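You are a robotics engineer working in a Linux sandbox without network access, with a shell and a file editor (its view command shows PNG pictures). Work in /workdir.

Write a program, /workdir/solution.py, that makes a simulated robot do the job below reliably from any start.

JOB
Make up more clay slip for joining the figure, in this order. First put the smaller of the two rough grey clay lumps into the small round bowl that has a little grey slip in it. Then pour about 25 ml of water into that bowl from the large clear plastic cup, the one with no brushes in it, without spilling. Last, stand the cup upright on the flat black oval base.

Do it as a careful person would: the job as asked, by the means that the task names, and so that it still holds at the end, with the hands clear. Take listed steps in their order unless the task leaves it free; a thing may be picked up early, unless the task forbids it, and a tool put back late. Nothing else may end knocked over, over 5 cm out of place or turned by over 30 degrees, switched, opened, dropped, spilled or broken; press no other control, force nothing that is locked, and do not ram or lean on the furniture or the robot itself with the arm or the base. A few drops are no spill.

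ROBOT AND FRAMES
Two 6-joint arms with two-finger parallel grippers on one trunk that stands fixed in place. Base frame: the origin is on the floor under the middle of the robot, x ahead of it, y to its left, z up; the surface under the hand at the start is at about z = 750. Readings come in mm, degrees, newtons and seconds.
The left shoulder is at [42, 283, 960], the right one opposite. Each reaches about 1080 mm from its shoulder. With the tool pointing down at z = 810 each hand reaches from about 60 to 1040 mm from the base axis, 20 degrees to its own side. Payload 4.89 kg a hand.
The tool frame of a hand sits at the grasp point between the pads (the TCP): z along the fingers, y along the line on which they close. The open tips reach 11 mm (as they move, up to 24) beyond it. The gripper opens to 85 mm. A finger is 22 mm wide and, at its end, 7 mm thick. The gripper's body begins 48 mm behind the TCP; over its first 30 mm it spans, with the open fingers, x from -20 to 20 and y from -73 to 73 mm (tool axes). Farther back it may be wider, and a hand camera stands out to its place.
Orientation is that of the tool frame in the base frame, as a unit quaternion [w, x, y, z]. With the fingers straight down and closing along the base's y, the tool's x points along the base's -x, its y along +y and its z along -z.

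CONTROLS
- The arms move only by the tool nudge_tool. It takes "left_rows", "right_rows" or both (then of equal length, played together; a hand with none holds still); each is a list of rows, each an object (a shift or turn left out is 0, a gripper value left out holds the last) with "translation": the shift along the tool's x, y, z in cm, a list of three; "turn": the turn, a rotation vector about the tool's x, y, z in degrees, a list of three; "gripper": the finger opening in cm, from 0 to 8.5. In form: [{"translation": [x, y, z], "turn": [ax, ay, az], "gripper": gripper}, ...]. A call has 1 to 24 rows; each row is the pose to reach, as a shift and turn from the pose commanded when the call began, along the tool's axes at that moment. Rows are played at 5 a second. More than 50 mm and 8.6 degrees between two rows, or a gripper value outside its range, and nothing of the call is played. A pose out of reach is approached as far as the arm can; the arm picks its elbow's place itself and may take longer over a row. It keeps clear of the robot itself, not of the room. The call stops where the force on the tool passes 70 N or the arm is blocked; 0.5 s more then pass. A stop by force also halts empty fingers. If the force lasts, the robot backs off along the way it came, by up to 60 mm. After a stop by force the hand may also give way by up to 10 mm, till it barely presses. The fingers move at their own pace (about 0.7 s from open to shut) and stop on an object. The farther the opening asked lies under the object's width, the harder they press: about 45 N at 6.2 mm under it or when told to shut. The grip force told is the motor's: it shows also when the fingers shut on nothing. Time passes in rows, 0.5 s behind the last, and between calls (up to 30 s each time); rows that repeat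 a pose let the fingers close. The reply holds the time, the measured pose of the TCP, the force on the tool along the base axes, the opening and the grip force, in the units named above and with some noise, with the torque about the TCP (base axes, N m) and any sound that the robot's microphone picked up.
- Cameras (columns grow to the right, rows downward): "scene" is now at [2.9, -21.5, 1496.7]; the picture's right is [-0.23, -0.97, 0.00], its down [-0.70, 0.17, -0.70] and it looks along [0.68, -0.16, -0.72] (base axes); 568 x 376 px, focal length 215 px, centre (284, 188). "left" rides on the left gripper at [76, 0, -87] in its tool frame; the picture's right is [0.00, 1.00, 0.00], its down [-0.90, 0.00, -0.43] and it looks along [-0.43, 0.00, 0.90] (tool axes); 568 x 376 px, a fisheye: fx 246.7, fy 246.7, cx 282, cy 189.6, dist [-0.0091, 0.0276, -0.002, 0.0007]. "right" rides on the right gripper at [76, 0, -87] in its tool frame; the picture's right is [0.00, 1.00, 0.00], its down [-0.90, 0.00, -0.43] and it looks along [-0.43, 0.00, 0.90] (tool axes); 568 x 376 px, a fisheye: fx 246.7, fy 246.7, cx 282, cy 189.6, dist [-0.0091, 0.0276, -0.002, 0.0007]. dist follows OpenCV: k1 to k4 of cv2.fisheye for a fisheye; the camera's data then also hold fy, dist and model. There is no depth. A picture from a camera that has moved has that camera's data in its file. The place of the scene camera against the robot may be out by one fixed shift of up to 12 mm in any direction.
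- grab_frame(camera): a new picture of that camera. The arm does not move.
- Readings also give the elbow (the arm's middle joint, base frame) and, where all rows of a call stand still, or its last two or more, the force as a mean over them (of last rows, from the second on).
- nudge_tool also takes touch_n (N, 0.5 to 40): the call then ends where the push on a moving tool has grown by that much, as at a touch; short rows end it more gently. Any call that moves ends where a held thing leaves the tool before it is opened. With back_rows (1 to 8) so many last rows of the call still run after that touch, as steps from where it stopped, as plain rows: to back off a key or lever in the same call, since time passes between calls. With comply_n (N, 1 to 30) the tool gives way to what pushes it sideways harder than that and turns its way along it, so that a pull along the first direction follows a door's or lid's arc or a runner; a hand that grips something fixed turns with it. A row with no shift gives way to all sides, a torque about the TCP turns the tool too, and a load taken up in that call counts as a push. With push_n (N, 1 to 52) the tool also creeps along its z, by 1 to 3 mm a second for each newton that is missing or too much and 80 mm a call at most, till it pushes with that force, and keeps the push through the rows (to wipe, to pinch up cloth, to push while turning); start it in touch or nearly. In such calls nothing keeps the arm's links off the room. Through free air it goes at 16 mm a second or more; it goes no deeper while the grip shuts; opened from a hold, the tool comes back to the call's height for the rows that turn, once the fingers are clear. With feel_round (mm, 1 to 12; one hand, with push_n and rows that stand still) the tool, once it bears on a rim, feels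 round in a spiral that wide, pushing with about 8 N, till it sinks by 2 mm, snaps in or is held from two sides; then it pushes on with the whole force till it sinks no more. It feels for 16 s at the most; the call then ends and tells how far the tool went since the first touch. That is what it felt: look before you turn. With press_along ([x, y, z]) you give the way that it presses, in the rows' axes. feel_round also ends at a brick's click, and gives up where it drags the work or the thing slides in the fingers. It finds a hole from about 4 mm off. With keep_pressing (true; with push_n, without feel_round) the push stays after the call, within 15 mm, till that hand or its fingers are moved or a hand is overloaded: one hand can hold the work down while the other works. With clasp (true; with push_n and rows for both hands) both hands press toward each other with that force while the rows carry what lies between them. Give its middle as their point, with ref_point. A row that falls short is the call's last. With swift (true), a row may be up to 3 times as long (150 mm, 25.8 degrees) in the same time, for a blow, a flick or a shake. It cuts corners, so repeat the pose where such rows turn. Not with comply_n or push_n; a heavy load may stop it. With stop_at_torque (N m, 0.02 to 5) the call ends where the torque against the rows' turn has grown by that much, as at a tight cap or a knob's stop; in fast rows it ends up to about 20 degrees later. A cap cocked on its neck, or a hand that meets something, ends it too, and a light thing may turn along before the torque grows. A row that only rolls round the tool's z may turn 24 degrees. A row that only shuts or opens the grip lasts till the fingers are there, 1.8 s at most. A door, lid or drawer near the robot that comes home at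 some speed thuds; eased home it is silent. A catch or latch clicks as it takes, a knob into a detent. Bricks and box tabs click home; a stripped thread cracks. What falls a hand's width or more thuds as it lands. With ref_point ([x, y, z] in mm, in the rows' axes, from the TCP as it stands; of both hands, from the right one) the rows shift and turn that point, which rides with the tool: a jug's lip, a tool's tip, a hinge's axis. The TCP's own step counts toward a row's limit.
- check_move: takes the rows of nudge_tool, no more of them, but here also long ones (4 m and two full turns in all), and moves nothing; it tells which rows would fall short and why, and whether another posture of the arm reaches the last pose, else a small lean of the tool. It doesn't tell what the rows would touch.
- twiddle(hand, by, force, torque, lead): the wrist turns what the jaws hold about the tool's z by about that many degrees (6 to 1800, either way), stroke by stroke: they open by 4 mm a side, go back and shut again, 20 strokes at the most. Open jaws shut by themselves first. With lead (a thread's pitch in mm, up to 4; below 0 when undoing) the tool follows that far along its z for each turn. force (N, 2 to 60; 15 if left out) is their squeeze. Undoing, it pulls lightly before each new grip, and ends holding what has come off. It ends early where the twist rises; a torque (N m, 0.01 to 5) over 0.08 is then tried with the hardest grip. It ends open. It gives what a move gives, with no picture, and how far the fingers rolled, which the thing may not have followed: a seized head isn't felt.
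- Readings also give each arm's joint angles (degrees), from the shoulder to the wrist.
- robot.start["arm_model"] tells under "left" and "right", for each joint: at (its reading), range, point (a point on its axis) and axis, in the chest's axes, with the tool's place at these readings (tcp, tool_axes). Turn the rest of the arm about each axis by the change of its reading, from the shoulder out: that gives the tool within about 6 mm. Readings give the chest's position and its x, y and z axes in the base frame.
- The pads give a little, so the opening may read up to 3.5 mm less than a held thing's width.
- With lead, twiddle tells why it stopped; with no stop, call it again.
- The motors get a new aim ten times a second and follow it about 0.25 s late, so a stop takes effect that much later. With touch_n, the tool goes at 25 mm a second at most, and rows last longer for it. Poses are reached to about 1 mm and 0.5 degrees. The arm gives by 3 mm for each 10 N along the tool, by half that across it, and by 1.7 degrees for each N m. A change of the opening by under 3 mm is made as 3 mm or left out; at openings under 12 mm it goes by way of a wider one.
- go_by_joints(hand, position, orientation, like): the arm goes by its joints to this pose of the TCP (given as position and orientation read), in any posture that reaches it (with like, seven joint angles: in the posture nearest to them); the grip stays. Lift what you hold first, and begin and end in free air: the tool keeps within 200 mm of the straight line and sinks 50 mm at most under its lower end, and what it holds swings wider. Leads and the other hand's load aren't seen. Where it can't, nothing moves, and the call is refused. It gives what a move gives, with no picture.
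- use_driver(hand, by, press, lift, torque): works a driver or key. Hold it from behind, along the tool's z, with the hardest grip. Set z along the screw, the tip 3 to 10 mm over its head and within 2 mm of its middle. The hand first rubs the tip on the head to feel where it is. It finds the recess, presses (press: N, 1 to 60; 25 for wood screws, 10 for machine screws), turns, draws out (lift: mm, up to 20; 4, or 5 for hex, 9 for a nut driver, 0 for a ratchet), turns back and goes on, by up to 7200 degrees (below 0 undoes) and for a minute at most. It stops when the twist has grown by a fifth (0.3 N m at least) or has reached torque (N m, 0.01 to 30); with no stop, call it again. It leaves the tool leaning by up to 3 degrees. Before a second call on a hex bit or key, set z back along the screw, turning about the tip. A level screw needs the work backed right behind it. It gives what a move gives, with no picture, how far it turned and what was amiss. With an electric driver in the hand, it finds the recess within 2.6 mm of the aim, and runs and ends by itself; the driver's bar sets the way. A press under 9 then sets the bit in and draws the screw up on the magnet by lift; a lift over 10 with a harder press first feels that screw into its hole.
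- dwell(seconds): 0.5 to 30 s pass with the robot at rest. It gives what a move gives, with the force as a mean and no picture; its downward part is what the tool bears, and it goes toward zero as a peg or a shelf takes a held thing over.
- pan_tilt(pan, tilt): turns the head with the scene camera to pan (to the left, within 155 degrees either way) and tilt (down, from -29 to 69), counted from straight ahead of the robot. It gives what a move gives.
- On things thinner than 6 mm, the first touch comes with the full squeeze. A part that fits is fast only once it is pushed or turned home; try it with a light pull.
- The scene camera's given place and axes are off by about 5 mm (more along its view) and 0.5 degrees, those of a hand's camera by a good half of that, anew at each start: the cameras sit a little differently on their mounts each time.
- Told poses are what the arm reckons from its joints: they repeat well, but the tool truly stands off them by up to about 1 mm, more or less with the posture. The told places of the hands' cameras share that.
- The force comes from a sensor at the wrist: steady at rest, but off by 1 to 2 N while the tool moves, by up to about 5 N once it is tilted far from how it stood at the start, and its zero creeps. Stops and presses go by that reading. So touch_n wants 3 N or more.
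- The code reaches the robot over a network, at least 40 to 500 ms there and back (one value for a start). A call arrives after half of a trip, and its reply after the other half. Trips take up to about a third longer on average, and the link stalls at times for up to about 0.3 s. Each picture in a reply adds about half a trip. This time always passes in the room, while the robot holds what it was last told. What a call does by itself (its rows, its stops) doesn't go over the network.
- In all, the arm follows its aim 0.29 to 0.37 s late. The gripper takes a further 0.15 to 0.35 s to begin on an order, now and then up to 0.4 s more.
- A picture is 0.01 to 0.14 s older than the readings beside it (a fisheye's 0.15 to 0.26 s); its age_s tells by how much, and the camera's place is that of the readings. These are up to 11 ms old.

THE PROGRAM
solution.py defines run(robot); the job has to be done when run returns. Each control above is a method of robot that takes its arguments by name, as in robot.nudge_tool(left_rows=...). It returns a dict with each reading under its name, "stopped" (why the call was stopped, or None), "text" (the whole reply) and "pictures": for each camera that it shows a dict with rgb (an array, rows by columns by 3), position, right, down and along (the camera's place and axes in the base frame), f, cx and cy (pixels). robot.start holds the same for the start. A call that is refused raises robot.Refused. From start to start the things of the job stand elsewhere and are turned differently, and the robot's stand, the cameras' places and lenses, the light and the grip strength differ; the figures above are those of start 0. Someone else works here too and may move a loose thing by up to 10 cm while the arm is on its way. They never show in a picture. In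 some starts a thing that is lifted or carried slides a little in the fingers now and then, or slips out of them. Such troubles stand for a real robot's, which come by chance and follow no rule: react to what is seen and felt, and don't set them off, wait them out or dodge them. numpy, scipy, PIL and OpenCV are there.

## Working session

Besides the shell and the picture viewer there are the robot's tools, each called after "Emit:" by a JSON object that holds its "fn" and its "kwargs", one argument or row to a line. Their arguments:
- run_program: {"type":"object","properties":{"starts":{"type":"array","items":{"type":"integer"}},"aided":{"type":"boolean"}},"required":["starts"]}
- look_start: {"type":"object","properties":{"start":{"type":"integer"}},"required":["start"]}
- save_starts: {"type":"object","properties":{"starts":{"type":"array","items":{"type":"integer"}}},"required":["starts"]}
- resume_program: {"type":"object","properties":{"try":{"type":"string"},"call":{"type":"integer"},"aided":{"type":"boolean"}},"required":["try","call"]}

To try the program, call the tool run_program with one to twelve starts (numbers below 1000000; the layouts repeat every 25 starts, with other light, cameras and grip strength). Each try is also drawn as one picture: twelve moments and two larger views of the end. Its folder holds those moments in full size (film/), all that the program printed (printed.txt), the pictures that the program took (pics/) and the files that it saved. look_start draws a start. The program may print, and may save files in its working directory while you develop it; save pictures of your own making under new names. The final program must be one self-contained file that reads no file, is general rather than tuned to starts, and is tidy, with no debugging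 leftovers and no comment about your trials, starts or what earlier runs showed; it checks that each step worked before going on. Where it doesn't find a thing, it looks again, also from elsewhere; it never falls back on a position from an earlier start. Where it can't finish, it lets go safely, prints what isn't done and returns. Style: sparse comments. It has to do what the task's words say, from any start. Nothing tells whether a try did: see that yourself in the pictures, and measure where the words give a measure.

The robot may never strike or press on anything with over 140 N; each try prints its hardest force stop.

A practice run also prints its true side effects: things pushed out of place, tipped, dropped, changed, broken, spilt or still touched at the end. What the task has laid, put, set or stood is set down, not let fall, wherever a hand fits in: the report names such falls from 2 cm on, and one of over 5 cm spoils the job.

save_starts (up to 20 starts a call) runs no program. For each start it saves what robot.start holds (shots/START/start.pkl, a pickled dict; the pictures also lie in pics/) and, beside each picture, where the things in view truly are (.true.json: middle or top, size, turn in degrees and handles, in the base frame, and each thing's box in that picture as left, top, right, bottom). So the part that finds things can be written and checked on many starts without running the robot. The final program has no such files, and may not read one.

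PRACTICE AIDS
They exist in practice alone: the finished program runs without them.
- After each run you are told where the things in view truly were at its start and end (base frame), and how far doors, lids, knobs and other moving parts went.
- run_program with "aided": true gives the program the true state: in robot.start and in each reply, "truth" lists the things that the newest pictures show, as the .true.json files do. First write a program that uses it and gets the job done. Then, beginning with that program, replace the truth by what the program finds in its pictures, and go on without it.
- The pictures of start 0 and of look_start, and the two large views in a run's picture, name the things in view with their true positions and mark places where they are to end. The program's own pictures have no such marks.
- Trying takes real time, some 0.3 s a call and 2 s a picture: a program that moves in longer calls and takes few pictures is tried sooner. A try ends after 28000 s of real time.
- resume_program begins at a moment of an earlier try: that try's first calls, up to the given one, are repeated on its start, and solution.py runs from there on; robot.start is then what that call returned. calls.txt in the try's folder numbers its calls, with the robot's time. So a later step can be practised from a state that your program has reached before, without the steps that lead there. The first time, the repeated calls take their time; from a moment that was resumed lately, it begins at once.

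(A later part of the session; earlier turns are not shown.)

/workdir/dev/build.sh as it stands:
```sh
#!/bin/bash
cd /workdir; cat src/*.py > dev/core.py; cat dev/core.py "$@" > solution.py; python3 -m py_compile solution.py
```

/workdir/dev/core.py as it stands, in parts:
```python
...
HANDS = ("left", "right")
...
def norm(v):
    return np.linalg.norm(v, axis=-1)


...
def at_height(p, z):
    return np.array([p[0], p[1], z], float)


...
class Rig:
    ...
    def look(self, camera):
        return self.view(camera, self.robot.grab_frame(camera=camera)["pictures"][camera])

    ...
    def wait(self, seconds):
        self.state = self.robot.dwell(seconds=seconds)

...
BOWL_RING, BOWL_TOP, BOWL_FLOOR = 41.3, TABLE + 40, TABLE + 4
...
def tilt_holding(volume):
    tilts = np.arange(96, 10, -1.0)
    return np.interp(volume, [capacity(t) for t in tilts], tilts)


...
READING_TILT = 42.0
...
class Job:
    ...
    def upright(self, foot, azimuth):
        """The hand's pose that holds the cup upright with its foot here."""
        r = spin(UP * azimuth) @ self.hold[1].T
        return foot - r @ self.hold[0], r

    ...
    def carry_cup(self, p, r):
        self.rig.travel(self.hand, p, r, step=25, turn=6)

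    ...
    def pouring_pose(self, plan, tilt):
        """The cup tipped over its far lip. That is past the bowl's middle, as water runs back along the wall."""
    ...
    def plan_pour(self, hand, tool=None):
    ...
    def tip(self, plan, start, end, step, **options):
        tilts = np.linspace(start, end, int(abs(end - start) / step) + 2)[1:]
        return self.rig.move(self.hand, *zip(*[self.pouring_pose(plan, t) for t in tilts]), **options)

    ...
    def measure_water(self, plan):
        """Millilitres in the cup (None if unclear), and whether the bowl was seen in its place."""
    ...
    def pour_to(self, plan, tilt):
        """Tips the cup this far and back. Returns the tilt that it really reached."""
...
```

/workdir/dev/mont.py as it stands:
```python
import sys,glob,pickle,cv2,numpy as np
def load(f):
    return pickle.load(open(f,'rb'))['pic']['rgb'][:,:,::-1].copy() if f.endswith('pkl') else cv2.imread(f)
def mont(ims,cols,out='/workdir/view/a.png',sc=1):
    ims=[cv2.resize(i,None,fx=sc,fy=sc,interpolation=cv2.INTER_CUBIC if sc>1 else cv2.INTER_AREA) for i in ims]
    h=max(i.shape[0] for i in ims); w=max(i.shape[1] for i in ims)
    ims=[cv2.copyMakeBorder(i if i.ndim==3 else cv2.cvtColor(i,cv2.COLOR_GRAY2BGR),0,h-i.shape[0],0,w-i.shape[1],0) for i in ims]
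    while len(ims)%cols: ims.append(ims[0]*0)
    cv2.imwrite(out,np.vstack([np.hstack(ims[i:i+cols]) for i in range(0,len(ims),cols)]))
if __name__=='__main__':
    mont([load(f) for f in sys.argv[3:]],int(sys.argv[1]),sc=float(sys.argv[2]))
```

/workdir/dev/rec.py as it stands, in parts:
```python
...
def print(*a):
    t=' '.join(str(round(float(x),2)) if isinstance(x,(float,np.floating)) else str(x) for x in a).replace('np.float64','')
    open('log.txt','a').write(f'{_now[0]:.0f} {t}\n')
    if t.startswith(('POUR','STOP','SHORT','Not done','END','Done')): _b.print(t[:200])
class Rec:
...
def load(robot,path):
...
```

```bash
cd /workdir && cat src/40_find.py src/50_job.py
```

```text
# ---------------------------------------------------------------- finding things

PLATE_RADIUS, PLATE_TOP = 139.0, TABLE + 54
BOWL_RING, BOWL_TOP, BOWL_FLOOR = 41.3, TABLE + 40, TABLE + 4
BASE_RADIUS, BASE_TOP = 49.0, TABLE + 9
CUP_RING, CUP_HEIGHT = 45.6, 108.0

Lump = namedtuple("Lump", "area middle top narrow")


def disc(radius, size):
    return (norm(np.indices((2 * size + 1,) * 2).transpose(1, 2, 0) - size) <= radius).astype(np.float32)


def find_turntable(views):
    """The middle of the big white plate on dark ground, or None."""
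    cell = 8.0
    grid = level_grid([250, 0], PLATE_TOP, 1300, cell)
    inside = disc((PLATE_RADIUS - 14) / cell, 23)
    around = disc((PLATE_RADIUS + 42) / cell, 23) - disc((PLATE_RADIUS + 14) / cell, 23)
    total, weight = 0, 0
    for view in views:
        least = view.rgb.min(2)
        white = np.clip((least / np.percentile(least[view.free > 0], 98) - 0.45) / 0.3, 0, 1)
        white, seen = view.lay(white.astype(np.float32), grid)
        seen = (seen & (norm(grid - view.place) < 1500)).astype(np.float32)
        shares = [cv2.filter2D(seen, -1, k / k.sum()) for k in (inside, around)]
        means = [cv2.filter2D(white * seen, -1, k / k.sum()) / (share + 1e-3)
                 for k, share in zip((inside, around), shares)]
        trust = np.clip(np.minimum(*shares) - 0.4, 0, 1)
        total, weight = total + trust * (means[0] - means[1]), weight + trust
    score = total / (weight + 0.1)
    best = np.unravel_index(score.argmax(), score.shape)
    return grid[best] if score[best] > 0.5 else None


def top_view(clouds, grid, cell):
    """For each cloud, the height of its highest point in each cell of the grid, or 0."""
    layers = np.zeros((len(clouds),) + grid.shape[:2])
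    for layer, cloud in zip(layers, clouds):
        index = np.round((cloud - grid[0, 0])[:, :2] / cell).astype(int)
        inside = ((index >= 0) & (index < len(grid))).all(1)
        np.maximum.at(layer, (index[inside, 1], index[inside, 0]), cloud[inside, 2])
    return layers


def find_lumps(clouds, near, half, ground):
    """Knobs that rise from ground(points), largest first."""
    cell = 2.5
    grid = level_grid(near, 0, half, cell)
    layers = top_view(clouds, grid, cell)
    heights = np.ma.median(np.ma.masked_equal(layers, 0), 0).filled(0) * ((layers > 0).sum(0) >= 2)
    raised = ndimage.binary_closing(heights > ground(grid) + 14, iterations=2)
    labels, count = ndimage.label(ndimage.binary_opening(ndimage.binary_fill_holes(raised), disc(4, 4)))
    lumps = []
    for i in range(1, count + 1):
        points = grid[labels == i]
        narrow = np.linalg.eigh(np.cov(points[:, :2].T))[1][:, 0]
        lumps.append(Lump(len(points) * cell ** 2, points.mean(0), np.percentile(heights[labels == i], 90),
                          bearing(narrow)))
    return sorted(lumps, key=lambda lump: -lump.area)


def find_bare_wood(views, clouds, near):
    """Spots with nothing but the brown table top round them."""
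    cell = 6.0
    grid = level_grid(near, TABLE, 540, cell)
    level = sum(top_view([cloud[np.abs(cloud[:, 2] - TABLE) < 3]], grid, cell)[0] > 0 for cloud in clouds)
    white = [np.median(v.blue[v.light > np.percentile(v.light[v.free > 0], 92)]) for v in views]
    tones, seen = zip(*[v.lay(v.blue - w, grid) for v, w in zip(views, white)])
    brown = np.ma.median(np.ma.array(tones, mask=~np.array(seen)), 0).filled(0) < -0.12
    patch = disc(55 / cell, 10)
    share = cv2.filter2D((brown & (level >= 1)).astype(np.float32), -1, patch / patch.sum())
    return grid[::5, ::5][share[::5, ::5] > 0.9]


def ridges(image, sigma, faint):
    """Bright lines as complex numbers: strength from 0 to 1, and twice the angle of their normal."""
    image = blur(image, sigma)
    xx, yy, xy = (cv2.Sobel(image, -1, *order) * sigma ** 2 / 4 for order in ((2, 0), (0, 2), (1, 1)))
    skew = (yy - xx) / 2 - 1j * xy
    strength = np.maximum(np.abs(skew) - (xx + yy) / 2, 0) * (xx + yy < 0)
    return skew / (np.abs(skew) + 1e-9) * strength / (strength + faint)


def ring_spots(views, near, half, z, radius, shade, cell=2.0):
    """Likely middles of a bright level ring, best first."""
    grid = level_grid(near, z, half + radius, cell)
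    size = int(radius / cell) + 4
    dy, dx = np.indices((2 * size + 1,) * 2) - size
    ring = np.exp(-0.5 * ((np.hypot(dx, dy) - radius / cell) / 0.8) ** 2)
    ring /= ring.sum()
    turn = 2 * np.arctan2(dy, dx)
    total, weight = 0, 0
    for view in views:
        image, seen = view.lay(shade(view), grid)
        lines = ridges(image, 1.1, 0.02) * seen
        score = (cv2.filter2D(lines.real.astype(np.float32), -1, ring * np.cos(turn))
                 + cv2.filter2D(lines.imag.astype(np.float32), -1, ring * np.sin(turn)))
        share = cv2.filter2D(seen.astype(np.float32), -1, ring)
        trust = (share > 0.45) * np.clip(2 - norm(grid - view.place) / (190 * cell), 0, 1)
        total, weight = total + trust * score, weight + trust * share
    score = total / (weight + 0.4)
    peaks = (score == ndimage.maximum_filter(score, 11)) & (score > 0.1)
    return grid[peaks][np.argsort(-score[peaks])[:8]]


def line_response(view, image, points, reach, width):
    """How much like a bright line the image is, along the normals of closed curves."""
    uv = view.project(points)
    tangent = unit(np.roll(uv, -1, -2) - np.roll(uv, 1, -2))
    normal = tangent[..., ::-1] * [1, -1]
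    offsets = np.arange(-reach - 4, reach + 4.25, 0.5)
    spots = uv[..., None, :] + offsets[:, None] * normal[..., None, :]
    seen = sample(view.free, spots) > 0.99
    profile = ndimage.gaussian_filter1d(sample(image, spots), 0.6, -2, mode="wrap")
    strength = np.maximum(-(2.2 * width) ** 2 * ndimage.gaussian_filter1d(profile, 2.2 * width, order=2), 0)
    response = strength / (strength + 0.02) * ndimage.minimum_filter1d(seen, 7)
    return uv, normal, response.reshape(-1, len(offsets)), seen[..., len(offsets) // 2].ravel()


def fit_lines(traces, x, spread, width=1.0):
    """Fits x so that in each (view, image, curves) the curves(x) lie on bright lines.

    Returns x and the share of line found."""
    x, rng = np.array(x, float), np.random.default_rng(0)
    for scale in (1.0, 0.25):
        steps, slopes, responses, seen = np.diag(spread) * scale, [], [], []
        for view, image, curves in traces:
            uv, normal, response, visible = line_response(view, image, curves(x), int(30 * width), width)
            slopes.append(np.stack([((view.project(curves(x + 0.1 * d)) - uv) * normal).sum(-1).ravel() * 20
                                    for d in steps], 1))
            responses.append(response)
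            seen.append(visible)
        slopes, responses, seen = np.vstack(slopes), np.vstack(responses), np.concatenate(seen)
        rows, middle = np.arange(len(slopes)), responses.shape[1] // 2
        contrast = responses - ndimage.gaussian_filter1d(responses, 8 * width)
        mean, cover = np.zeros(len(x)), np.eye(len(x))
        for soft in np.geomspace(3.5 * scale * width, 0.5, 9):
            tries = rng.multivariate_normal(mean, cover, 90 * len(x))
            at = np.clip(middle + tries @ slopes.T, 0, 2 * middle - 1)
            table, low = ndimage.gaussian_filter1d(contrast, soft), at.astype(int)
            score = (table[rows, low] * (low + 1 - at) + table[rows, low + 1] * (at - low)).sum(1)
            best = tries[np.argsort(0.3 * (tries ** 2).sum(1) - score)[:7 * len(x)]]
            mean, cover = best[:3].mean(0), 1.3 * np.atleast_2d(np.cov(best.T)) + 0.05 * cover
        x = x + mean @ steps
    at = np.clip(np.round(middle + slopes @ mean), 0, 2 * middle).astype(int)
    return x, (contrast[rows, at] > 0.15).sum() / max(seen.sum(), 0.4 * len(seen))


def nearest_views(views, points, count=4):
    showing = [v for v in views if v.lay(v.free, points)[1].mean() > 0.45]
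    return sorted(showing, key=lambda v: norm(v.place - points.mean(0)))[:count]


def find_ring(views, near, half, z, radius, shade):
    """The middle of the level ring of this size and height that shows best, or None."""
    best, most = None, 0.7
    for spot in ring_spots(views, near, half, z, radius, shade):
        close = nearest_views(views, circle(spot, radius, 24))
        if close:
            traces = [(view, shade(view), lambda x: circle(x[:3], x[3], 72)) for view in close]
            x, share = fit_lines(traces, [*spot, radius], [3, 3, 4 if len(close) > 1 else 0.1, 2])
            share -= 0.08 * max(abs(x[3] - radius) - 1, 0) + 0.03 * max(abs(x[2] - z) - 3, 0)
            if share > most:
                best, most = x[:3], share
    return best


def find_bowl(views, near, half):
    return find_ring(views, near, half, BOWL_TOP, BOWL_RING, lambda v: 0.5 * v.light + v.blue)


def find_cup(views, near, half):
    return find_ring(views, near, half, TABLE + 3 + CUP_HEIGHT, CUP_RING, lambda v: v.light)


def find_base(views, near, half, least=0.7):
    """The middle of the dark oval, or None."""
    def tone(view):
        return view.blue - 0.5 * view.light

    def edges(view):
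        image = blur(tone(view), 0.8)
        return 0.2 * np.hypot(cv2.Sobel(image, -1, 1, 0), cv2.Sobel(image, -1, 0, 1))

    def oval(x, scale=1.0):
        ring = circle(0, scale, 72)
        stretch = np.array([[x[2], x[3], 0], [x[3], -x[2], 0], [0, 0, 0]])
        return at_height(x, BASE_TOP - 3) + ring * BASE_RADIUS + ring @ stretch

    best, most = None, least
    for spot in ring_spots(views, near, half, BASE_TOP - 3, BASE_RADIUS, edges, 4.0):
        close = nearest_views(views, circle(spot, BASE_RADIUS, 24), 3)
        if close:
            x, share = fit_lines([(v, edges(v), oval) for v in close], [*spot[:2], 0, 0], [3, 3, 3, 3])
            step = np.hstack([v.lay(tone(v), oval(x, 0.88))[0] - v.lay(tone(v), oval(x, 1.15))[0] for v in close])
            share -= 2 * max(0.2 - np.median(step), 0) + 0.05 * abs(norm(x[2:]) - 4)
            if share > most:
                best, most = at_height(x, BASE_TOP), share
    return best


def shift_since(views, view, point, radius):
    """How far the patch round this point has shifted since the earlier views, or None if it is gone."""
    cell, reach = 1.5, 10
    grid = level_grid(point, point[2], radius + reach * cell, cell)
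    inner = (slice(reach, -reach),) * 2
    earlier = nearest_views(views, circle(point, radius, 12), 8)
    if not earlier:
        return None
    old = max(earlier, key=lambda v: unit(v.place - point) @ unit(view.place - point))
    before, now = (blur(v.lay(v.light, grid)[0], 1.2) for v in (old, view))
    match = cv2.matchTemplate(now, before[inner], cv2.TM_CCOEFF_NORMED)
    row, column = np.unravel_index(match.argmax(), match.shape)
    print("match", match.max(), column - reach, row - reach)  # dbg
    return np.array([column - reach, row - reach, 0]) * cell if match.max() > 0.6 else None


def roughness(view, point, radius):
    grid = level_grid(point, point[2], radius, 1.0)
    image = view.lay(view.light, grid)[0]
    return (blur(image, 1) - blur(image, 4))[norm(grid - point) < radius].std()


# ---------------------------------------------------------------- the job

WATER = 25.0
PINCH_HEIGHT, PINCH_OPEN = 86.0, 26.0
PINCH_AXES = (spin([7.8, 0, 0]) @ downward(0)).T
PINCH = PINCH_AXES @ [0, cup_radius(PINCH_HEIGHT) - 2.4, -PINCH_HEIGHT], PINCH_AXES
WAY_OUT = (0, 30, 62, 110)
SLIDE = 14.0
READING_TILT = 42.0


class Scout:
    """Looks round with the hand cameras and keeps track of where things are."""

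    def __init__(self, rig):
        self.rig, self.room = rig, rig.room
        self.views = [rig.view(camera, picture) for camera, picture in rig.robot.start["pictures"].items()]
        self.pairs = []

    def snap(self, hand):
        view = self.rig.look(hand)
        self.pairs += [match_features(old, view) for old in self.views
                       if old.mount is view.mount and 50 < norm(old.place - view.place) < 270]
        self.views.append(view)
        return view

    def hover(self, spot, z, azimuth, hands=HANDS):
        """Brings a hand's camera over this spot, or as near as it gets. Returns the hand."""
        rig, r = self.rig, downward(azimuth)
        hands = sorted(hands, key=lambda h: norm(rig.arms[h].base - spot))
        for back, hand in itertools.product((0, 50, 100, 160, 230), hands):
            p = at_height(spot + back * unit(rig.arms[hand].base - spot), z) - r @ CAMERA
            if rig.margins(hand, p[None], r[None])[0] > 25:
                rig.travel(hand, p, r)
                return hand
        return None

    def take_in(self, views):
        """Brings the cameras' mounts, the walls and the map up to date. Returns the new clouds."""
        for hand in HANDS:
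            mount = self.rig.mounts[hand]
            calibrate(mount, [pair for pair in self.pairs if pair[0].mount is mount])
        self.room.walls = find_walls(np.vstack([triangulate(pair) for pair in self.pairs]))
        clouds = clouds_from(views)
        self.room.add(self.plate, clouds)
        return clouds

    def survey(self):
        rig = self.rig
        for hand in HANDS:
            p, r = rig.pose(hand)
            rig.travel(hand, at_height(p + [-80, 0, 0], max(p[2], TABLE + 300)), r)
            self.snap(hand)
        self.plate = find_turntable(self.views)
        for pan in (0, -45, 45, -80, 80):
            if self.plate is None:
                rig.state = rig.robot.pan_tilt(pan=pan, tilt=42)
                self.views.append(rig.look("scene"))
                self.plate = find_turntable(self.views[-1:])
        if self.plate is None:
            raise Halt("the turntable with the clay was not found")
        self.outward, first = unit(at_height(self.plate, 0)), len(self.views)
        stations = [(10, -40), (30, -170), (110, -290), (160, -150), (170, -10), (300, -70), (290, -210)]
        for side in (1, -1):
            across = side * np.cross(UP, self.outward)
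            hands = [min(HANDS, key=lambda h: norm(rig.arms[h].base - self.plate - 160 * across))]
            for i, (aside, ahead) in enumerate(stations):
                hand = self.hover(self.plate + aside * across + ahead * self.outward, TABLE + 380,
                                  bearing(self.outward) + (35 if i % 2 else -35), hands)
                if hand:
                    self.snap(hand)
        self.clouds = self.take_in(self.views[first:])
        self.plate = next(p for p in (find_turntable(self.views), self.plate) if p is not None)
        self.bare = find_bare_wood(self.views[first:], self.clouds, self.plate)

    def look_round(self, spot, hands=HANDS):
        """Four pictures from above this spot."""
        hands = [min(hands, key=lambda h: norm(self.rig.arms[h].base - spot))]
        azimuth = bearing(spot - self.rig.arms[hands[0]].base)
        ahead, aside = heading(azimuth), heading(azimuth + 90)
        views = [self.snap(hands[0]) for a, b in ((-105, -55), (-105, 55), (-10, 55), (-10, -55))
                 if self.hover(spot + a * ahead + b * aside, TABLE + 350, azimuth - 0.3 * b, hands)]
        self.clouds = self.take_in(views)
        return views

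    def seek(self, name, finder, near=None):
        """Finds a thing in the pictures so far or near where it was, else from other places."""
        middle = self.plate - 120 * self.outward
        found = finder(self.views, middle, 560) if near is None else finder(self.look_round(near), near, 160)
        for turn in range(0, 360, 60):
            if found is None:
                spot = middle + 280 * heading(turn) if near is None else near + 110 * heading(turn)
                found = finder(self.look_round(spot), spot, 220)
        if found is None:
            raise Halt(f"the {name} was not found")
        return found


class Job:
    def __init__(self, robot):
        self.rig = Rig(robot)
        self.room, self.scout = self.rig.room, Scout(self.rig)
        self.hand = None
        self.full, self.poured, self.extra = None, 0.0, 0.3

    def get_bearings(self):
        scout = self.scout
        scout.survey()
        self.lump = self.smaller_lump()
        self.bowl = scout.seek("slip bowl", find_bowl)
        self.cup = scout.seek("clear cup", find_cup)
        self.base = scout.seek("oval base", find_base)
        self.room.mark(self.bowl, BOWL_RING + 12, TABLE)

    # ------------------------------------------------------------ the lump

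    def smaller_lump(self):
        scout = self.scout

        def plate(points):
            return np.where(norm((points - scout.plate)[..., :2]) < PLATE_RADIUS + 5, PLATE_TOP, np.inf)

        for _ in range(3):
            lumps = [lump for lump in find_lumps(scout.clouds, scout.plate, 170, plate) if lump.area > 1100]
            if len(lumps) == 2 and lumps[1].area < 0.8 * lumps[0].area:
                self.room.mark(lumps[1].middle, 40, PLATE_TOP)
                return lumps[1]
            scout.look_round(scout.plate)
        raise Halt("the two clay lumps were not found")

    def find_lump_again(self, near):
        """The lump is the knob of its size that the map did not have."""
        heights = self.room.heights
        for shift in (0, 0, -90, 90):
            self.scout.look_round(near + shift * self.scout.outward)
            self.room.heights, self.room.field = heights, None
            lumps = find_lumps(self.scout.clouds, near, 190, self.room.ground)
            lumps = [lump for lump in lumps if 0.5 < lump.area / self.lump.area < 1.5]
            if lumps:
                return min(lumps, key=lambda lump: abs(lump.area - self.lump.area))
        raise Halt("the small lump was not found again")

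    def best_top_down(self, hand, p, azimuths, width, cost):
        """The axes among these that leave most room at p and above it, with their rating."""
        R = np.array([downward(a) for a in azimuths])
        margins = np.min([self.rig.margins(hand, np.array([p + UP * dz]), r[None], hand_balls(width))
                          for dz in (0, 30, 70) for r in R], 1).reshape(3, -1).min(0)
        rating = np.minimum(margins, 12) - cost
        return rating.max(), R[rating.argmax()]

    def take_lump(self, lump):
        """Picks the lump up. Returns the hand, or None if it has not got it."""
        rig = self.rig
        p = at_height(lump.middle, max(lump.top + 3, self.room.ground(lump.middle[None])[0] + 28))
        skews = np.array([0, -12, 12, -25, 25] * 2)
        options = []
        for hand in HANDS:
            natural = bearing(p - rig.arms[hand].base)
            azimuths = lump.narrow + np.repeat([90, -90], 5) + skews
            cost = 0.1 * np.abs(skews) + 1 - np.cos(np.radians(azimuths - natural))
            take, r = self.best_top_down(hand, p, azimuths, 68, cost)
            put = self.release_pose(hand, r)[0]
            options.append((min(take, put) - norm(self.bowl - rig.arms[hand].base) / 500, hand, r))
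        rating, hand, r = max(options, key=lambda option: option[0])
        print("lump", lump, [(round(o[0], 1), o[1], bearing(-o[2][:, 0])) for o in options])  # dbg
        if rating < -12:
            raise Halt("no room to take the lump and put it into the bowl")
        rig.travel(hand, p + UP * 70, r)
        rig.grip(hand, 70)
        shift = shift_since(self.scout.views, rig.look(hand), at_height(p, lump.top - 12), 36)
        if shift is None or norm(shift) > 6:
            return None
        rig.slide(hand, p + UP * 30, r)
        if not rig.slide(hand, p, r, touch_n=5):
            for width in (55, 50, 45, 40, 35, 30):
                rig.grip(hand, width)
                print("grip", width, rig.width(hand), rig.squeeze(hand))  # dbg
                if rig.squeeze(hand) > 1.8:
                    rig.load[hand] = np.array([[x, 0, 15, 19] for x in (-12, 12)], float)
                    rig.slide(hand, p + UP * 30, r, step=6)
                    return hand
        self.drop_back(hand)
        return None

    def drop_back(self, hand):
        self.rig.load[hand] = np.zeros((0, 4))
        self.rig.grip(hand, 62)
        self.rig.slide(hand, self.rig.pose(hand)[0] + UP * 70)

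    def release_pose(self, hand, r):
        """Rating, place and axes of the hand with its fingertips a little way inside the bowl."""
        p = at_height(self.bowl, BOWL_TOP + 7)
        turns = np.arange(-180, 180, 15)
        rating, r = self.best_top_down(hand, p, bearing(-r[:, 0]) + turns, 50, np.abs(turns) / 60)
        return rating, p, r

    def carry_lump(self, hand):
        """Carries the lump low to the bowl and lets it go there. False if it was lost on the way."""
        rig = self.rig
        for _ in range(4):
            p0, r0 = rig.pose(hand)
            _, p, r = self.release_pose(hand, r0)
            for z in PLATE_TOP + np.array([60, 80, 110, 170]):
                P, R = path_through([(p0, r0), (at_height(p0, z), r0), (at_height(p, z), r)], 12, 5)
                if rig.margins(hand, P, R)[2:].min() > 6:
                    break
            stopped = rig.move(hand, P[1:], R[1:])
            print("carried", stopped, rig.width(hand), rig.squeeze(hand))  # dbg
            if not rig.holding(hand):
                return False
            if stopped:
                continue
            view = rig.look(hand)
            seen = find_bowl([view], self.bowl, 130)
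            if seen is None:
                rig.slide(hand, at_height(p, z + 90) - 50 * r[:, 0], r)
                view = rig.look(hand)
                seen = find_bowl([view], self.bowl, 150)
            print("bowl", self.bowl, seen)  # dbg
            if seen is None:
                seen = self.scout.seek("slip bowl", find_bowl, self.bowl)
            moved, self.bowl = norm((seen - self.bowl)[:2]), seen
            if moved < 6 and norm((rig.pose(hand)[0] - p)[:2]) < 5:
                break
            self.room.mark(self.bowl, BOWL_RING + 4, TABLE)
        p = at_height(self.bowl, p[2])
        rig.slide(hand, p + UP * 32, r)
        rig.slide(hand, p, r, touch_n=4)
        if not rig.holding(hand):
            return False
        slack = rig.width(hand) + rig.squeeze(hand) / 0.6 + 2
        print("release", rig.pose(hand)[0], rig.width(hand), rig.squeeze(hand), slack)  # dbg
        rig.grip(hand, slack)
        rig.load[hand] = np.zeros((0, 4))
        rig.slide(hand, rig.pose(hand)[0] + UP * 8, step=4)
        rig.grip(hand, slack + 4)
        rig.slide(hand, rig.pose(hand)[0] + UP * 60, step=6)
        return True

    def lump_in_bowl(self, hand):
        rig = self.rig
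        rig.grip(hand, OPEN)
        self.scout.hover(self.bowl - 20 * self.scout.outward, TABLE + 260, bearing(self.scout.outward), [hand])
        view = rig.look(hand)
        seen = find_bowl([view], self.bowl, 130)
        self.bowl = self.scout.seek("slip bowl", find_bowl, self.bowl) if seen is None else seen
        rough = roughness(view, at_height(self.bowl, BOWL_FLOOR + 24), 20)
        print("in bowl", self.bowl, rough)  # dbg
        return rough > 0.025

    def put_lump_in_bowl(self):
        lump = self.lump
        for _ in range(6):
            hand, near = self.take_lump(lump), lump.middle
            if hand:
                if not self.carry_lump(hand):
                    self.drop_back(hand)
                if self.lump_in_bowl(hand):
                    self.room.mark(self.bowl, BOWL_RING + 3, BOWL_TOP)
                    return
                near = (near + self.bowl) / 2
            lump = self.find_lump_again(near)
        raise Halt("the lump could not be brought into the bowl")
```

```bash
cd /workdir && ls runs | tail -20; cat runs/036*/log.txt; cat runs/036*/printed.txt | tail -20; ls runs/036*; cat dev/e9.py dev/off.py; cat shots/7/pics/*scene*.true.json | head -60
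```

```text
027_start0
028_start0
029_start1
029_start2
029_start3
029_start4
029_start5
029_start6
030_start2
031_start0
032_start5
033_start0
034_start0
035_start11
035_start14
035_start2
035_start5
035_start6
035_start7
036_start7
148 END ((200.05728879664537), 90, 0)
161   watch 1 0.78 [-0.  40.1 -7.1] [1.2 7.7] 4.4 4.8 41.6
161 water 0 93.8 0.54 None [ 440. -200.  790.]
164   watch 1 0.8 [-0.  40.1 -7.1] [1.2 7.7] 0.1 4.8 41.7
164 water 6 93.4 0.48 None [ 440. -200.  790.]
168 tilt 61.52 61.39
173 tilt 66.32 66.12
175 tilt 67.52 67.81
184   watch 1 0.73 [-0.1 40.1 -7.1] [1.1 7.6] 0.2 4.8 41.7
184 water 0 67.3 0.55 None [ 440. -200.  790.]
187   watch 1 0.72 [-0.4 40.  -7. ] [1.3 7.6] 0.5 4.8 41.8
187 water 6 66.7 0.55 None [ 440. -200.  790.]
187 END 93.57 67.01 26.56 67.81 0.81
END ((200.05728879664537), 90, 0)
END 93.57 67.01 26.56 67.81 0.81
calls.txt
film
film.png
log.txt
pics
printed.txt
solution.py
start.pkl
v001_r_watch_cup-measure_water.pkl
v002_r_watch_cup-measure_water.pkl
v003_r_pour_to-run.pkl
v004_r_watch_cup-measure_water.pkl
v005_r_watch_cup-measure_water.pkl
def run(robot):
    import glob
    def off(f):
        st=_pk.load(open(f,'rb'))['state']
        return sum(norm(np.array(st[h+'_position'])-robot.start[h+'_position']) for h in HANDS)+abs(st['time']-robot.start['time'])*0.01
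    f=min(glob.glob('/workdir/runs/0[2-9]*/ck_b.pkl'),key=off); print('resume',f,off(f))
    j=load(Rec(robot),f)
    try:
        j.use_cup(); print('Done',j.poured)
    except Halt as t:
        print('Not done',t); print(__import__("traceback").format_exc())
import sys; sys.path.insert(0,'/workdir/dev')
from core import *; import pickle,glob,time,os
from mont import mont
np.set_printoptions(precision=2,suppress=True,linewidth=170)
class Fake: pass
def job(run):
    f=Fake(); f.start=pickle.load(open(f'/workdir/runs/{run}/start.pkl','rb')); return Job(f)
def recs(run,pat='*'):
    return [dict(pickle.load(open(p,'rb')),name=os.path.basename(p)[:-4]) for p in sorted(glob.glob(f'/workdir/runs/{run}/v[0-9]*.pkl')) if __import__('fnmatch').fnmatch(os.path.basename(p)[:-4],pat)]
def view(j,r):
    j.rig.state=r["state"]; return j.rig.view(r['camera'],r['pic'])
def surveyed(run,n=16):
    j=job(run); j.truth={}
    j.plate=find_turntable([v[0] for v in j.views.values()])
    for r in recs(run,'*add_view*')[:n]:
        v=view(j,r); h=r['camera']
        j.pairs[h]+=[match_features(o,v) for o in j.views[h] if 50<norm(o.place-v.place)<270]
        j.views[h].append(v)
        for t in r['truth'] or []: j.truth.setdefault(t['name'],np.array(t['centre']))
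    return j
def hmap(j):
    H=j.room.heights
    im=cv2.applyColorMap(np.clip((H-TABLE)*1.5,0,255).astype(np.uint8),cv2.COLORMAP_TURBO)
    return im[::-1,::-1]
def rebuilt(run):
    j=job(run); sc=j.scout
    R=recs(run,'*snap*'); n=sum('survey' in r['name'] for r in R)+3
    for r in R:
        v=view(j,r); sc.pairs+=[match_features(o,v) for o in sc.views if o.mount is v.mount and 50<norm(o.place-v.place)<270]; sc.views.append(v)
    sc.plate=find_turntable(sc.views); sc.outward=unit(at_height(sc.plate,0)); sc.take_in(sc.views[5:n]); sc.take_in(sc.views[-4:])
    j.bowl=find_bowl(sc.views[:n],sc.plate,500); j.cup=find_cup(sc.views,sc.plate,500); j.base=find_base(sc.views,sc.plate,650)
    j.room.mark(j.bowl,BOWL_RING+12,TABLE); j.room.mark(j.bowl,BOWL_RING+3,BOWL_TOP); j.room.mark(j.cup,CUP_RING+10,TABLE)
    return j
def why(j,hand,poses,tool):
    P,R=map(np.array,zip(*poses)); arm=j.rig.arms[hand]; Q=arm.solve(P,R); c,r=arm.balls(Q,tool)
    g=j.room.clearance(c)-r; g[:,:7]=999; i,k=np.unravel_index(g.argmin(),g.shape)
    return f'room {g.min():.0f} pose{i} ball{k-39} at {c[i,k].round()} own {arm.own_gap(c,r).min():.0f} slack {arm.slack(Q).min():.0f}'
def ck(path):
    g={}; exec(open('/workdir/dev/core.py').read()+open('/workdir/dev/rec.py').read(),g); g['print']=print
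    return g['load'](None,'/workdir/runs/'+path+'.pkl')
{"time_s": 0.0, "things": [{"name": "small clay lump", "centre": [632.0, -28.0, 820.0], "corners": [[656.0, -30.0, 824.0], [627.0, 3.0, 818.0], [608.0, -30.0, 815.0], [638.0, -55.0, 821.0]], "top_z": 835.0, "box": [306, 187, 323, 199]}, {"name": "slip bowl", "centre": [593.0, 176.0, 770.0], "size": [86.0, 86.0, 41.0], "yaw": -90.0, "tilt": 0, "foot_top_z": [750.0, 791.0], "box": [249, 193, 272, 215]}, {"name": "clear water cup", "centre": [780.0, -248.0, 804.0], "size": [93.0, 91.0, 109.0], "yaw": -142.0, "tilt": 0, "foot_top_z": [750.0, 859.0], "box": [358, 156, 385, 189]}, {"name": "black oval base", "centre": [467.0, -1.0, 754.0], "size": [90.0, 106.0, 9.0], "yaw": -165.0, "tilt": 0, "foot_top_z": [750.0, 759.0], "box": [289, 229, 320, 251]}, {"name": "spray button", "centre": [635.0, -241.0, 876.0], "handles": [[635.0, -241.0, 884.0]], "moves": "slides", "axis": [0.0, 0.0, -1.0], "now": -0.0, "shut_open": [0.0, 6.0]}, {"name": "small spray bottle", "centre": [635.0, -241.0, 807.0], "size": [36.0, 36.0, 114.0], "yaw": -90.0, "tilt": 0, "foot_top_z": [750.0, 864.0], "box": [364, 188, 379, 213]}, {"name": "clay-crusted tub", "centre": [600.0, 326.0, 812.0], "size": [109.0, 109.0, 123.0], "yaw": -50.0, "tilt": 0, "foot_top_z": [750.0, 873.0], "box": [203, 172, 234, 211]}, {"name": "pink smoothing stick", "centre": [619.0, -155.0, 752.0], "size": [108.0, 9.0, 4.0], "yaw": -149.0, "tilt": 0, "foot_top_z": [750.0, 754.0], "box": [338, 200, 355, 221]}, {"name": "blue hook tool", "centre": [691.0, -156.0, 754.0], "size": [109.0, 9.0, 8.0], "yaw": -127.0, "tilt": 0, "foot_top_z": [750.0, 758.0], "box": [340, 192, 358, 203]}, {"name": "turntable plate", "centre": [686.0, 15.0, 804.0], "handles": [[547.0, 15.0, 804.0]], "moves":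 "turns", "axis": [0.0, 0.0, 1.0], "pivot": [686.0, 15.0, 750.0], "now": -0.0, "shut_open": [0.0, 360.0], "box": [269, 161, 340, 214]}, {"name": "lid", "centre": [855.0, -222.0, 822.0], "size": [22.0, 22.0, 15.0], "yaw": -162.0, "tilt": 0, "foot_top_z": [814.0, 829.0]}, {"name": "paint-stained tissue", "centre": [638.0, -328.0, 751.0], "corners": [[738.0, -320.0, 751.0], [704.0, -252.0, 751.0], [538.0, -337.0, 750.0], [573.0, -405.0, 751.0]], "top_z": 751.0, "own_corners": [[538.0, -337.0, 750.0], [573.0, -405.0, 751.0], [738.0, -320.0, 751.0], [704.0, -252.0, 751.0]], "lies_open": 1.0, "box": [376, 192, 416, 232]}, {"name": "cream plastic smoother", "centre": [572.0, 240.0, 751.0], "size": [53.0, 18.0, 3.0], "yaw": -6.0, "tilt": 0, "foot_top_z": [750.0, 753.0], "box": [241, 205, 248, 216]}, {"name": "big clay lump", "centre": [702.0, 57.0, 821.0], "corners": [[746.0, 34.0, 822.0], [691.0, 93.0, 816.0], [660.0, 68.0, 820.0], [710.0, 21.0, 821.0]], "top_z": 839.0, "box": [285, 170, 304, 187]}, {"name": "lid", "centre": [657.0, 314.0, 764.0], "size": [29.0, 29.0, 15.0], "yaw": -16.0, "tilt": 89, "foot_top_z": [747.0, 781.0]}, {"name": "grey tissue", "centre": [652.0, -343.0, 750.0], "corners": [[761.0, -313.0, 750.0], [706.0, -244.0, 750.0], [543.0, -373.0, 750.0], [597.0, -442.0, 750.0]], "top_z": 750.0, "own_corners": [[543.0, -373.0, 750.0], [597.0, -442.0, 750.0], [761.0, -313.0, 750.0], [706.0, -244.0, 750.0]], "lies_open": 1.0, "box": [379, 188, 425, 232]}]}
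```

```bash
cd /workdir && cat > dev/e10.py <<'EOF'
def run(robot):
    RUN,AMOUNT,SPOT='035_start7',200,[440.,-200]
    j=load(Rec(robot),f'/workdir/runs/{RUN}/ck_c.pkl')
    j.bowl=np.array([*SPOT,BOWL_TOP]); plan=j.plan_pour(j.hand)[1]; print('END',plan)
    j.carry_cup(*j.pouring_pose(plan,READING_TILT))
    full=j.measure_water(plan)[0]
    if AMOUNT>100:
        plan=(plan[0],plan[1],25)
        j.tip(plan,42,60,2); j.tip(plan,60,100,0.6); j.rig.wait(6); j.rig.look(j.hand); j.tip(plan,100,42,3); print('END',full)
    else:
        t=j.pour_to(plan,tilt_holding(full-AMOUNT)+0.5)
        left=j.measure_water(plan)[0]; print('END',full,left,full-left,t,t-tilt_holding(left))
    j.carry_cup(*j.upright(np.array([SPOT[0],SPOT[1]-100,850]),plan[0]))
EOF
bash dev/build.sh dev/rec.py dev/e10.py
```

```text
(no output)
```

Emit:
{"fn": "resume_program", "kwargs": {
  "try": "035_start7",
  "call": 75
}}

```text
start 7: the program ran to its end; ended at 197 s after 15 calls; force stops 0; side effects: spilled 110 ml or g; water cup is still touched; something was spilt; picture: runs/037_start7/film.png
truly, at the start (base frame, mm): small clay lump middle [632.0, -28.0, 820.0]; slip bowl middle [593.0, 176.0, 770.0], turned -90.0 degrees; clear water cup middle [780.0, -248.0, 804.0], turned -142.0 degrees; black oval base middle [467.0, -1.0, 754.0], turned -165.0 degrees; spray button middle [635.0, -241.0, 876.0], slid to -0.0 (shut 0.0, open 6.0); small spray bottle middle [635.0, -241.0, 807.0], turned -90.0 degrees; clay-crusted tub middle [600.0, 326.0, 812.0], turned -50.0 degrees; pink smoothing stick middle [619.0, -155.0, 752.0], turned -149.0 degrees; blue hook tool middle [691.0, -156.0, 754.0], turned -127.0 degrees; turntable plate middle [686.0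, 15.0, 804.0], turned to -0.0 degrees (shut 0.0, open 360.0); lid middle [855.0, -222.0, 822.0], turned -162.0 degrees; paint-stained tissue middle [638.0, -328.0, 751.0], its own corners [[538.0, -337.0, 750.0], [573.0, -405.0, 751.0], [738.0, -320.0, 751.0], [704.0, -252.0, 751.0]], 100% lying open; cream plastic smoother middle [572.0, 240.0, 751.0], turned -6.0 degrees; big clay lump middle [702.0, 57.0, 821.0]; lid middle [657.0, 314.0, 764.0], turned -16.0 degrees; grey tissue middle [652.0, -343.0, 750.0], its own corners [[543.0, -373.0, 750.0], [597.0, -442.0, 750.0], [761.0, -313.0, 750.0], [706.0, -244.0, 750.0]], 100% lying open
truly, at the end (base frame, mm): small clay lump middle [593.0, 178.0, 765.0]; slip bowl middle [593.0, 176.0, 770.0], turned -90.0 degrees; clear water cup middle [439.0, -300.0, 904.0], turned 46.0 degrees; black oval base middle [467.0, -1.0, 754.0], turned -165.0 degrees; blue paint tube middle [648.0, 222.0, 761.0], turned -36.0 degrees; big clay lump middle [702.0, 57.0, 821.0]; pink-tipped stick middle [666.0, 163.0, 754.0], turned -31.0 degrees; grey wooden stick middle [675.0, 172.0, 754.0], turned -26.0 degrees; toothpick middle [572.0, 219.0, 751.0], turned -29.0 degrees; clay-crusted tub middle [600.0, 326.0, 812.0], turned -50.0 degrees; blue ball tool middle [646.0, 279.0, 756.0], turned 176.0 degrees; cream plastic smoother middle [572.0, 240.0, 751.0], turned -6.0 degrees; pink paint pot middle [755.0, 237.0, 764.0], turned -150.0 degrees; lid middle [745.0, 254.0, 764.0], turned -150.0 degrees; turntable plate middle [686.0, 15.0, 804.0], turned to -0.2 degrees (shut 0.0, open 360.0); lid middle [657.0, 314.0, 764.0], turned -16.0 degrees
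truly, parts that move: spray button slides from 0 (shut) to 6 (open) mm: -0 at the start, -0 to -0 on the way, -0 at the end; turntable plate turns from 0 (shut) to 360 (open) degrees: -0 at the start, -0.2 to -0 on the way, -0.2 at the end
END ((200.05728879664537), 90, 0)
END 94.2
```

```bash
cd /workdir && cat > dev/e10.py <<'EOF'
def run(robot):
    import glob
    def off(f):
        st=_pk.load(open(f,'rb'))['state']
        return sum(norm(np.array(st[h+'_position'])-robot.start[h+'_position']) for h in HANDS)+abs(st['time']-robot.start['time'])*0.01
    f=min(glob.glob('/workdir/runs/03[5-9]*/ck_c.pkl'),key=off); print('resume',f,off(f))
    AMOUNT=float(open('/workdir/dev/amount.txt').read())
    j=load(Rec(robot),f)
    spots=[s for s in j.scout.bare if norm(s-j.base)>130]
    spots.sort(key=lambda s:norm(s[:2]-[440,-200]))
    for s in spots[::3]:
        j.bowl=at_height(s,BOWL_TOP); rating,plan=j.plan_pour(j.hand)
        if rating>5: break
    j.carry_cup(*j.pouring_pose(plan,READING_TILT))
    full=j.measure_water(plan)[0]
    if AMOUNT>100:
        plan=(plan[0],plan[1],25)
        j.tip(plan,42,60,2); j.tip(plan,60,100,0.6); j.rig.wait(6); j.rig.look(j.hand); j.tip(plan,100,42,3); print('END',full)
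    else:
        t=j.pour_to(plan,tilt_holding(full-AMOUNT)+0.5)
        left=j.measure_water(plan)[0]; print('END',full,left,full-left,t,t-tilt_holding(left))
    j.carry_cup(*j.upright(at_height(j.bowl,880),plan[0]))
EOF
echo 20 > dev/amount.txt; bash dev/build.sh dev/rec.py dev/e10.py; grep checkpoint runs/035*/log.txt | grep ' c '; grep POUR runs/035*/log.txt
```

```text
runs/035_start11/log.txt:147 checkpoint c 75
runs/035_start14/log.txt:152 checkpoint c 75
runs/035_start2/log.txt:144 checkpoint c 76
runs/035_start5/log.txt:142 checkpoint c 75
runs/035_start6/log.txt:154 checkpoint c 75
runs/035_start7/log.txt:147 checkpoint c 75
runs/035_start11/log.txt:171 POUR full 89.5 poured 0.0 tilt None extra None
runs/035_start11/log.txt:193 POUR full 89.5 poured 15.6 tilt 65.88 extra -0.1
runs/035_start11/log.txt:218 POUR full 89.5 poured 24.6 tilt 67.3 extra -0.0
runs/035_start14/log.txt:180 POUR full 86.8 poured 0.0 tilt None extra None
runs/035_start14/log.txt:204 POUR full 86.8 poured 19.0 tilt 66.28 extra -0.6
runs/035_start14/log.txt:230 POUR full 86.8 poured 18.9 tilt 67.21 extra 0.3
runs/035_start14/log.txt:257 POUR full 86.8 poured 20.8 tilt 67.81 extra 0.7
runs/035_start14/log.txt:283 POUR full 86.8 poured 22.3 tilt 68.41 extra 1.0
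runs/035_start14/log.txt:310 POUR full 86.8 poured 28.2 tilt 69.01 extra 0.7
runs/035_start5/log.txt:168 POUR full 88.6 poured 0.0 tilt None extra None
runs/035_start5/log.txt:193 POUR full 88.6 poured 14.7 tilt 66.01 extra 0.0
runs/035_start5/log.txt:218 POUR full 88.6 poured 18.4 tilt 67.58 extra 1.0
runs/035_start5/log.txt:240 POUR full 88.6 poured 23.6 tilt 68.58 extra 1.3
runs/035_start7/log.txt:178 POUR full 95.3 poured 0.0 tilt None extra None
runs/035_start7/log.txt:204 POUR full 95.3 poured 7.2 tilt 65.03 extra 1.1
runs/035_start7/log.txt:229 POUR full 95.3 poured 24.3 tilt 67.61 extra 1.2
```

Emit:
{"fn": "resume_program", "kwargs": {
  "try": "035_start14",
  "call": 75
}}

```text
start 14: the program crashed; ended at 197 s after 19 calls; force stops 0; side effects: water cup tipped; spilled 25 ml or g; water cup is still touched; something was spilt; picture: runs/038_start14/film.png
truly, at the start (base frame, mm): small clay lump middle [682.0, 22.0, 820.0]; slip bowl middle [643.0, 226.0, 770.0], turned -90.0 degrees; clear water cup middle [584.0, -214.0, 804.0], turned 17.0 degrees; black oval base middle [455.0, -37.0, 754.0], turned -137.0 degrees; spray button middle [685.0, -191.0, 876.0], slid to -0.0 (shut 0.0, open 6.0); small spray bottle middle [685.0, -191.0, 807.0], turned -90.0 degrees; clay rabbit charm middle [699.0, -378.0, 809.0], turned -118.0 degrees; small split ring middle [663.0, -408.0, 799.0], turned -90.0 degrees; clay cat charm middle [740.0, -404.0, 809.0], turned -85.0 degrees; clay-crusted tub middle [650.0, 376.0, 812.0], turned -50.0 degrees; paint-stained tissue middle [688.0, -278.0, 751.0], its own corners [[588.0, -287.0, 750.0], [623.0, -355.0, 751.0], [788.0, -270.0, 751.0], [754.0, -202.0, 751.0]], 100% lying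 open; grey tissue middle [702.0, -293.0, 750.0], its own corners [[593.0, -323.0, 750.0], [647.0, -392.0, 750.0], [811.0, -263.0, 750.0], [756.0, -194.0, 750.0]], 100% lying open; white pen middle [520.0, -183.0, 754.0], turned 108.0 degrees; clay bear charm middle [792.0, -405.0, 808.0], turned -77.0 degrees; pink smoothing stick middle [669.0, -105.0, 752.0], turned -149.0 degrees; cream plastic smoother middle [622.0, 290.0, 751.0], turned -6.0 degrees
truly, at the end (base frame, mm): small clay lump middle [642.0, 227.0, 764.0]; slip bowl middle [643.0, 226.0, 770.0], turned -90.0 degrees; clear water cup middle [418.0, -161.0, 842.0], turned -164.0 degrees; black oval base middle [455.0, -37.0, 754.0], turned -137.0 degrees; blue paint tube middle [698.0, 272.0, 761.0], turned -36.0 degrees; pink-tipped stick middle [716.0, 213.0, 754.0], turned -31.0 degrees; big clay lump middle [752.0, 107.0, 821.0]; grey wooden stick middle [725.0, 222.0, 754.0], turned -26.0 degrees; white pen middle [520.0, -183.0, 754.0], turned 108.0 degrees; clay-crusted tub middle [650.0, 376.0, 812.0], turned -50.0 degrees; blue ball tool middle [696.0, 329.0, 756.0], turned 176.0 degrees; cream plastic smoother middle [622.0, 290.0, 751.0], turned -6.0 degrees; pink paint pot middle [805.0, 287.0, 764.0], turned -150.0 degrees; lid middle [795.0, 304.0, 764.0], turned -150.0 degrees; lid middle [708.0, 364.0, 764.0], turned -16.0 degrees; turntable plate middle [736.0, 65.0, 804.0], turned to -0.2 degrees (shut 0.0, open 360.0)
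truly, parts that move: spray button slides from 0 (shut) to 6 (open) mm: -0 at the start, -0 to -0 on the way, -0 at the end; turntable plate turns from 0 (shut) to 360 (open) degrees: -0 at the start, -0.2 to -0 on the way, -0.2 at the end
END 85.47 64.6 20.86 67.76 0.39
Traceback (most recent call last):
  File "solution.py", line 1633, in run
    j.carry_cup(*j.upright(at_height(j.bowl,880),plan[0]))
    ~~~~~~~~~~~^^^^^^^^^^^^^^^^^^^^^^^^^^^^^^^^^^^^^^^^^^^
  File "solution.py", line 1339, in carry_cup
    self.rig.travel(self.hand, p, r, step=25, turn=6)
    ~~~~~~~~~~~~~~~^^^^^^^^^^^^^^^^^^^^^^^^^^^^^^^^^^
  File "solution.py", line 596, in travel
    raise Halt(f"no clear way for the {hand} arm")
<run_path>.Halt: no clear way for the right arm
```

Emit:
{"fn": "resume_program", "kwargs": {
  "try": "035_start5",
  "call": 75
}}

```text
start 5: the program crashed; ended at 186 s after 21 calls; force stops 0; side effects: water cup tipped; spilled 25 ml or g; water cup is still touched; something was spilt; picture: runs/039_start5/film.png
truly, at the start (base frame, mm): small clay lump middle [732.0, 72.0, 820.0]; slip bowl middle [693.0, 276.0, 770.0], turned -90.0 degrees; clear water cup middle [880.0, -148.0, 804.0], turned -142.0 degrees; black oval base middle [435.0, -21.0, 754.0], turned -65.0 degrees; clay-crusted tub middle [700.0, 426.0, 812.0], turned -50.0 degrees; spray button middle [735.0, -141.0, 876.0], slid to -0.0 (shut 0.0, open 6.0); cream plastic smoother middle [672.0, 340.0, 751.0], turned -6.0 degrees; lid middle [758.0, 414.0, 764.0], turned -16.0 degrees; yellow paint pot middle [762.0, 436.0, 764.0], turned -16.0 degrees; lid middle [821.0, 553.0, 831.0], turned -90.0 degrees; blue ball tool middle [746.0, 379.0, 756.0], turned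 176.0 degrees; blue paint tube middle [748.0, 322.0, 761.0], turned -36.0 degrees; small spray bottle middle [735.0, -141.0, 807.0], turned -90.0 degrees; lid middle [876.0, 477.0, 835.0], turned -50.0 degrees; white glue bottle middle [821.0, 553.0, 794.0], turned -90.0 degrees; lid middle [845.0, 354.0, 764.0], turned -150.0 degrees
truly, at the end (base frame, mm): small clay lump middle [692.0, 277.0, 764.0]; slip bowl middle [693.0, 276.0, 770.0], turned -90.0 degrees; clear water cup middle [439.0, -163.0, 847.0], turned 43.0 degrees; black oval base middle [435.0, -21.0, 754.0], turned -65.0 degrees; blue paint tube middle [748.0, 322.0, 761.0], turned -36.0 degrees; big clay lump middle [802.0, 157.0, 821.0]; clay-crusted tub middle [700.0, 426.0, 812.0], turned -50.0 degrees; blue ball tool middle [746.0, 379.0, 756.0], turned 176.0 degrees; cream plastic smoother middle [672.0, 340.0, 751.0], turned -6.0 degrees; lid middle [845.0, 354.0, 764.0], turned -150.0 degrees; pink paint pot middle [855.0, 337.0, 764.0], turned -150.0 degrees; turntable plate middle [786.0, 115.0, 804.0], turned to -0.1 degrees (shut 0.0, open 360.0); blue cone tool middle [869.0, 369.0, 754.0], turned -60.0 degrees; blue paddle tool middle [883.0, 369.0, 754.0], turned -61.0 degrees; dark green stick middle [910.0, 245.0, 753.0], turned -87.0 degrees; lid middle [876.0, 477.0, 835.0], turned -50.0 degrees
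truly, parts that move: spray button slides from 0 (shut) to 6 (open) mm: -0 at the start, -0 to -0 on the way, -0 at the end; turntable plate turns from 0 (shut) to 360 (open) degrees: -0 at the start, -0.1 to 0.1 on the way, -0.1 at the end
END 88.18 67.29 20.9 67.43 0.48
Traceback (most recent call last):
  File "solution.py", line 1633, in run
    j.carry_cup(*j.upright(at_height(j.bowl,880),plan[0]))
    ~~~~~~~~~~~^^^^^^^^^^^^^^^^^^^^^^^^^^^^^^^^^^^^^^^^^^^
  File "solution.py", line 1339, in carry_cup
    self.rig.travel(self.hand, p, r, step=25, turn=6)
    ~~~~~~~~~~~~~~~^^^^^^^^^^^^^^^^^^^^^^^^^^^^^^^^^^
  File "solution.py", line 596, in travel
    raise Halt(f"no clear way for the {hand} arm")
<run_path>.Halt: no clear way for the right arm
```

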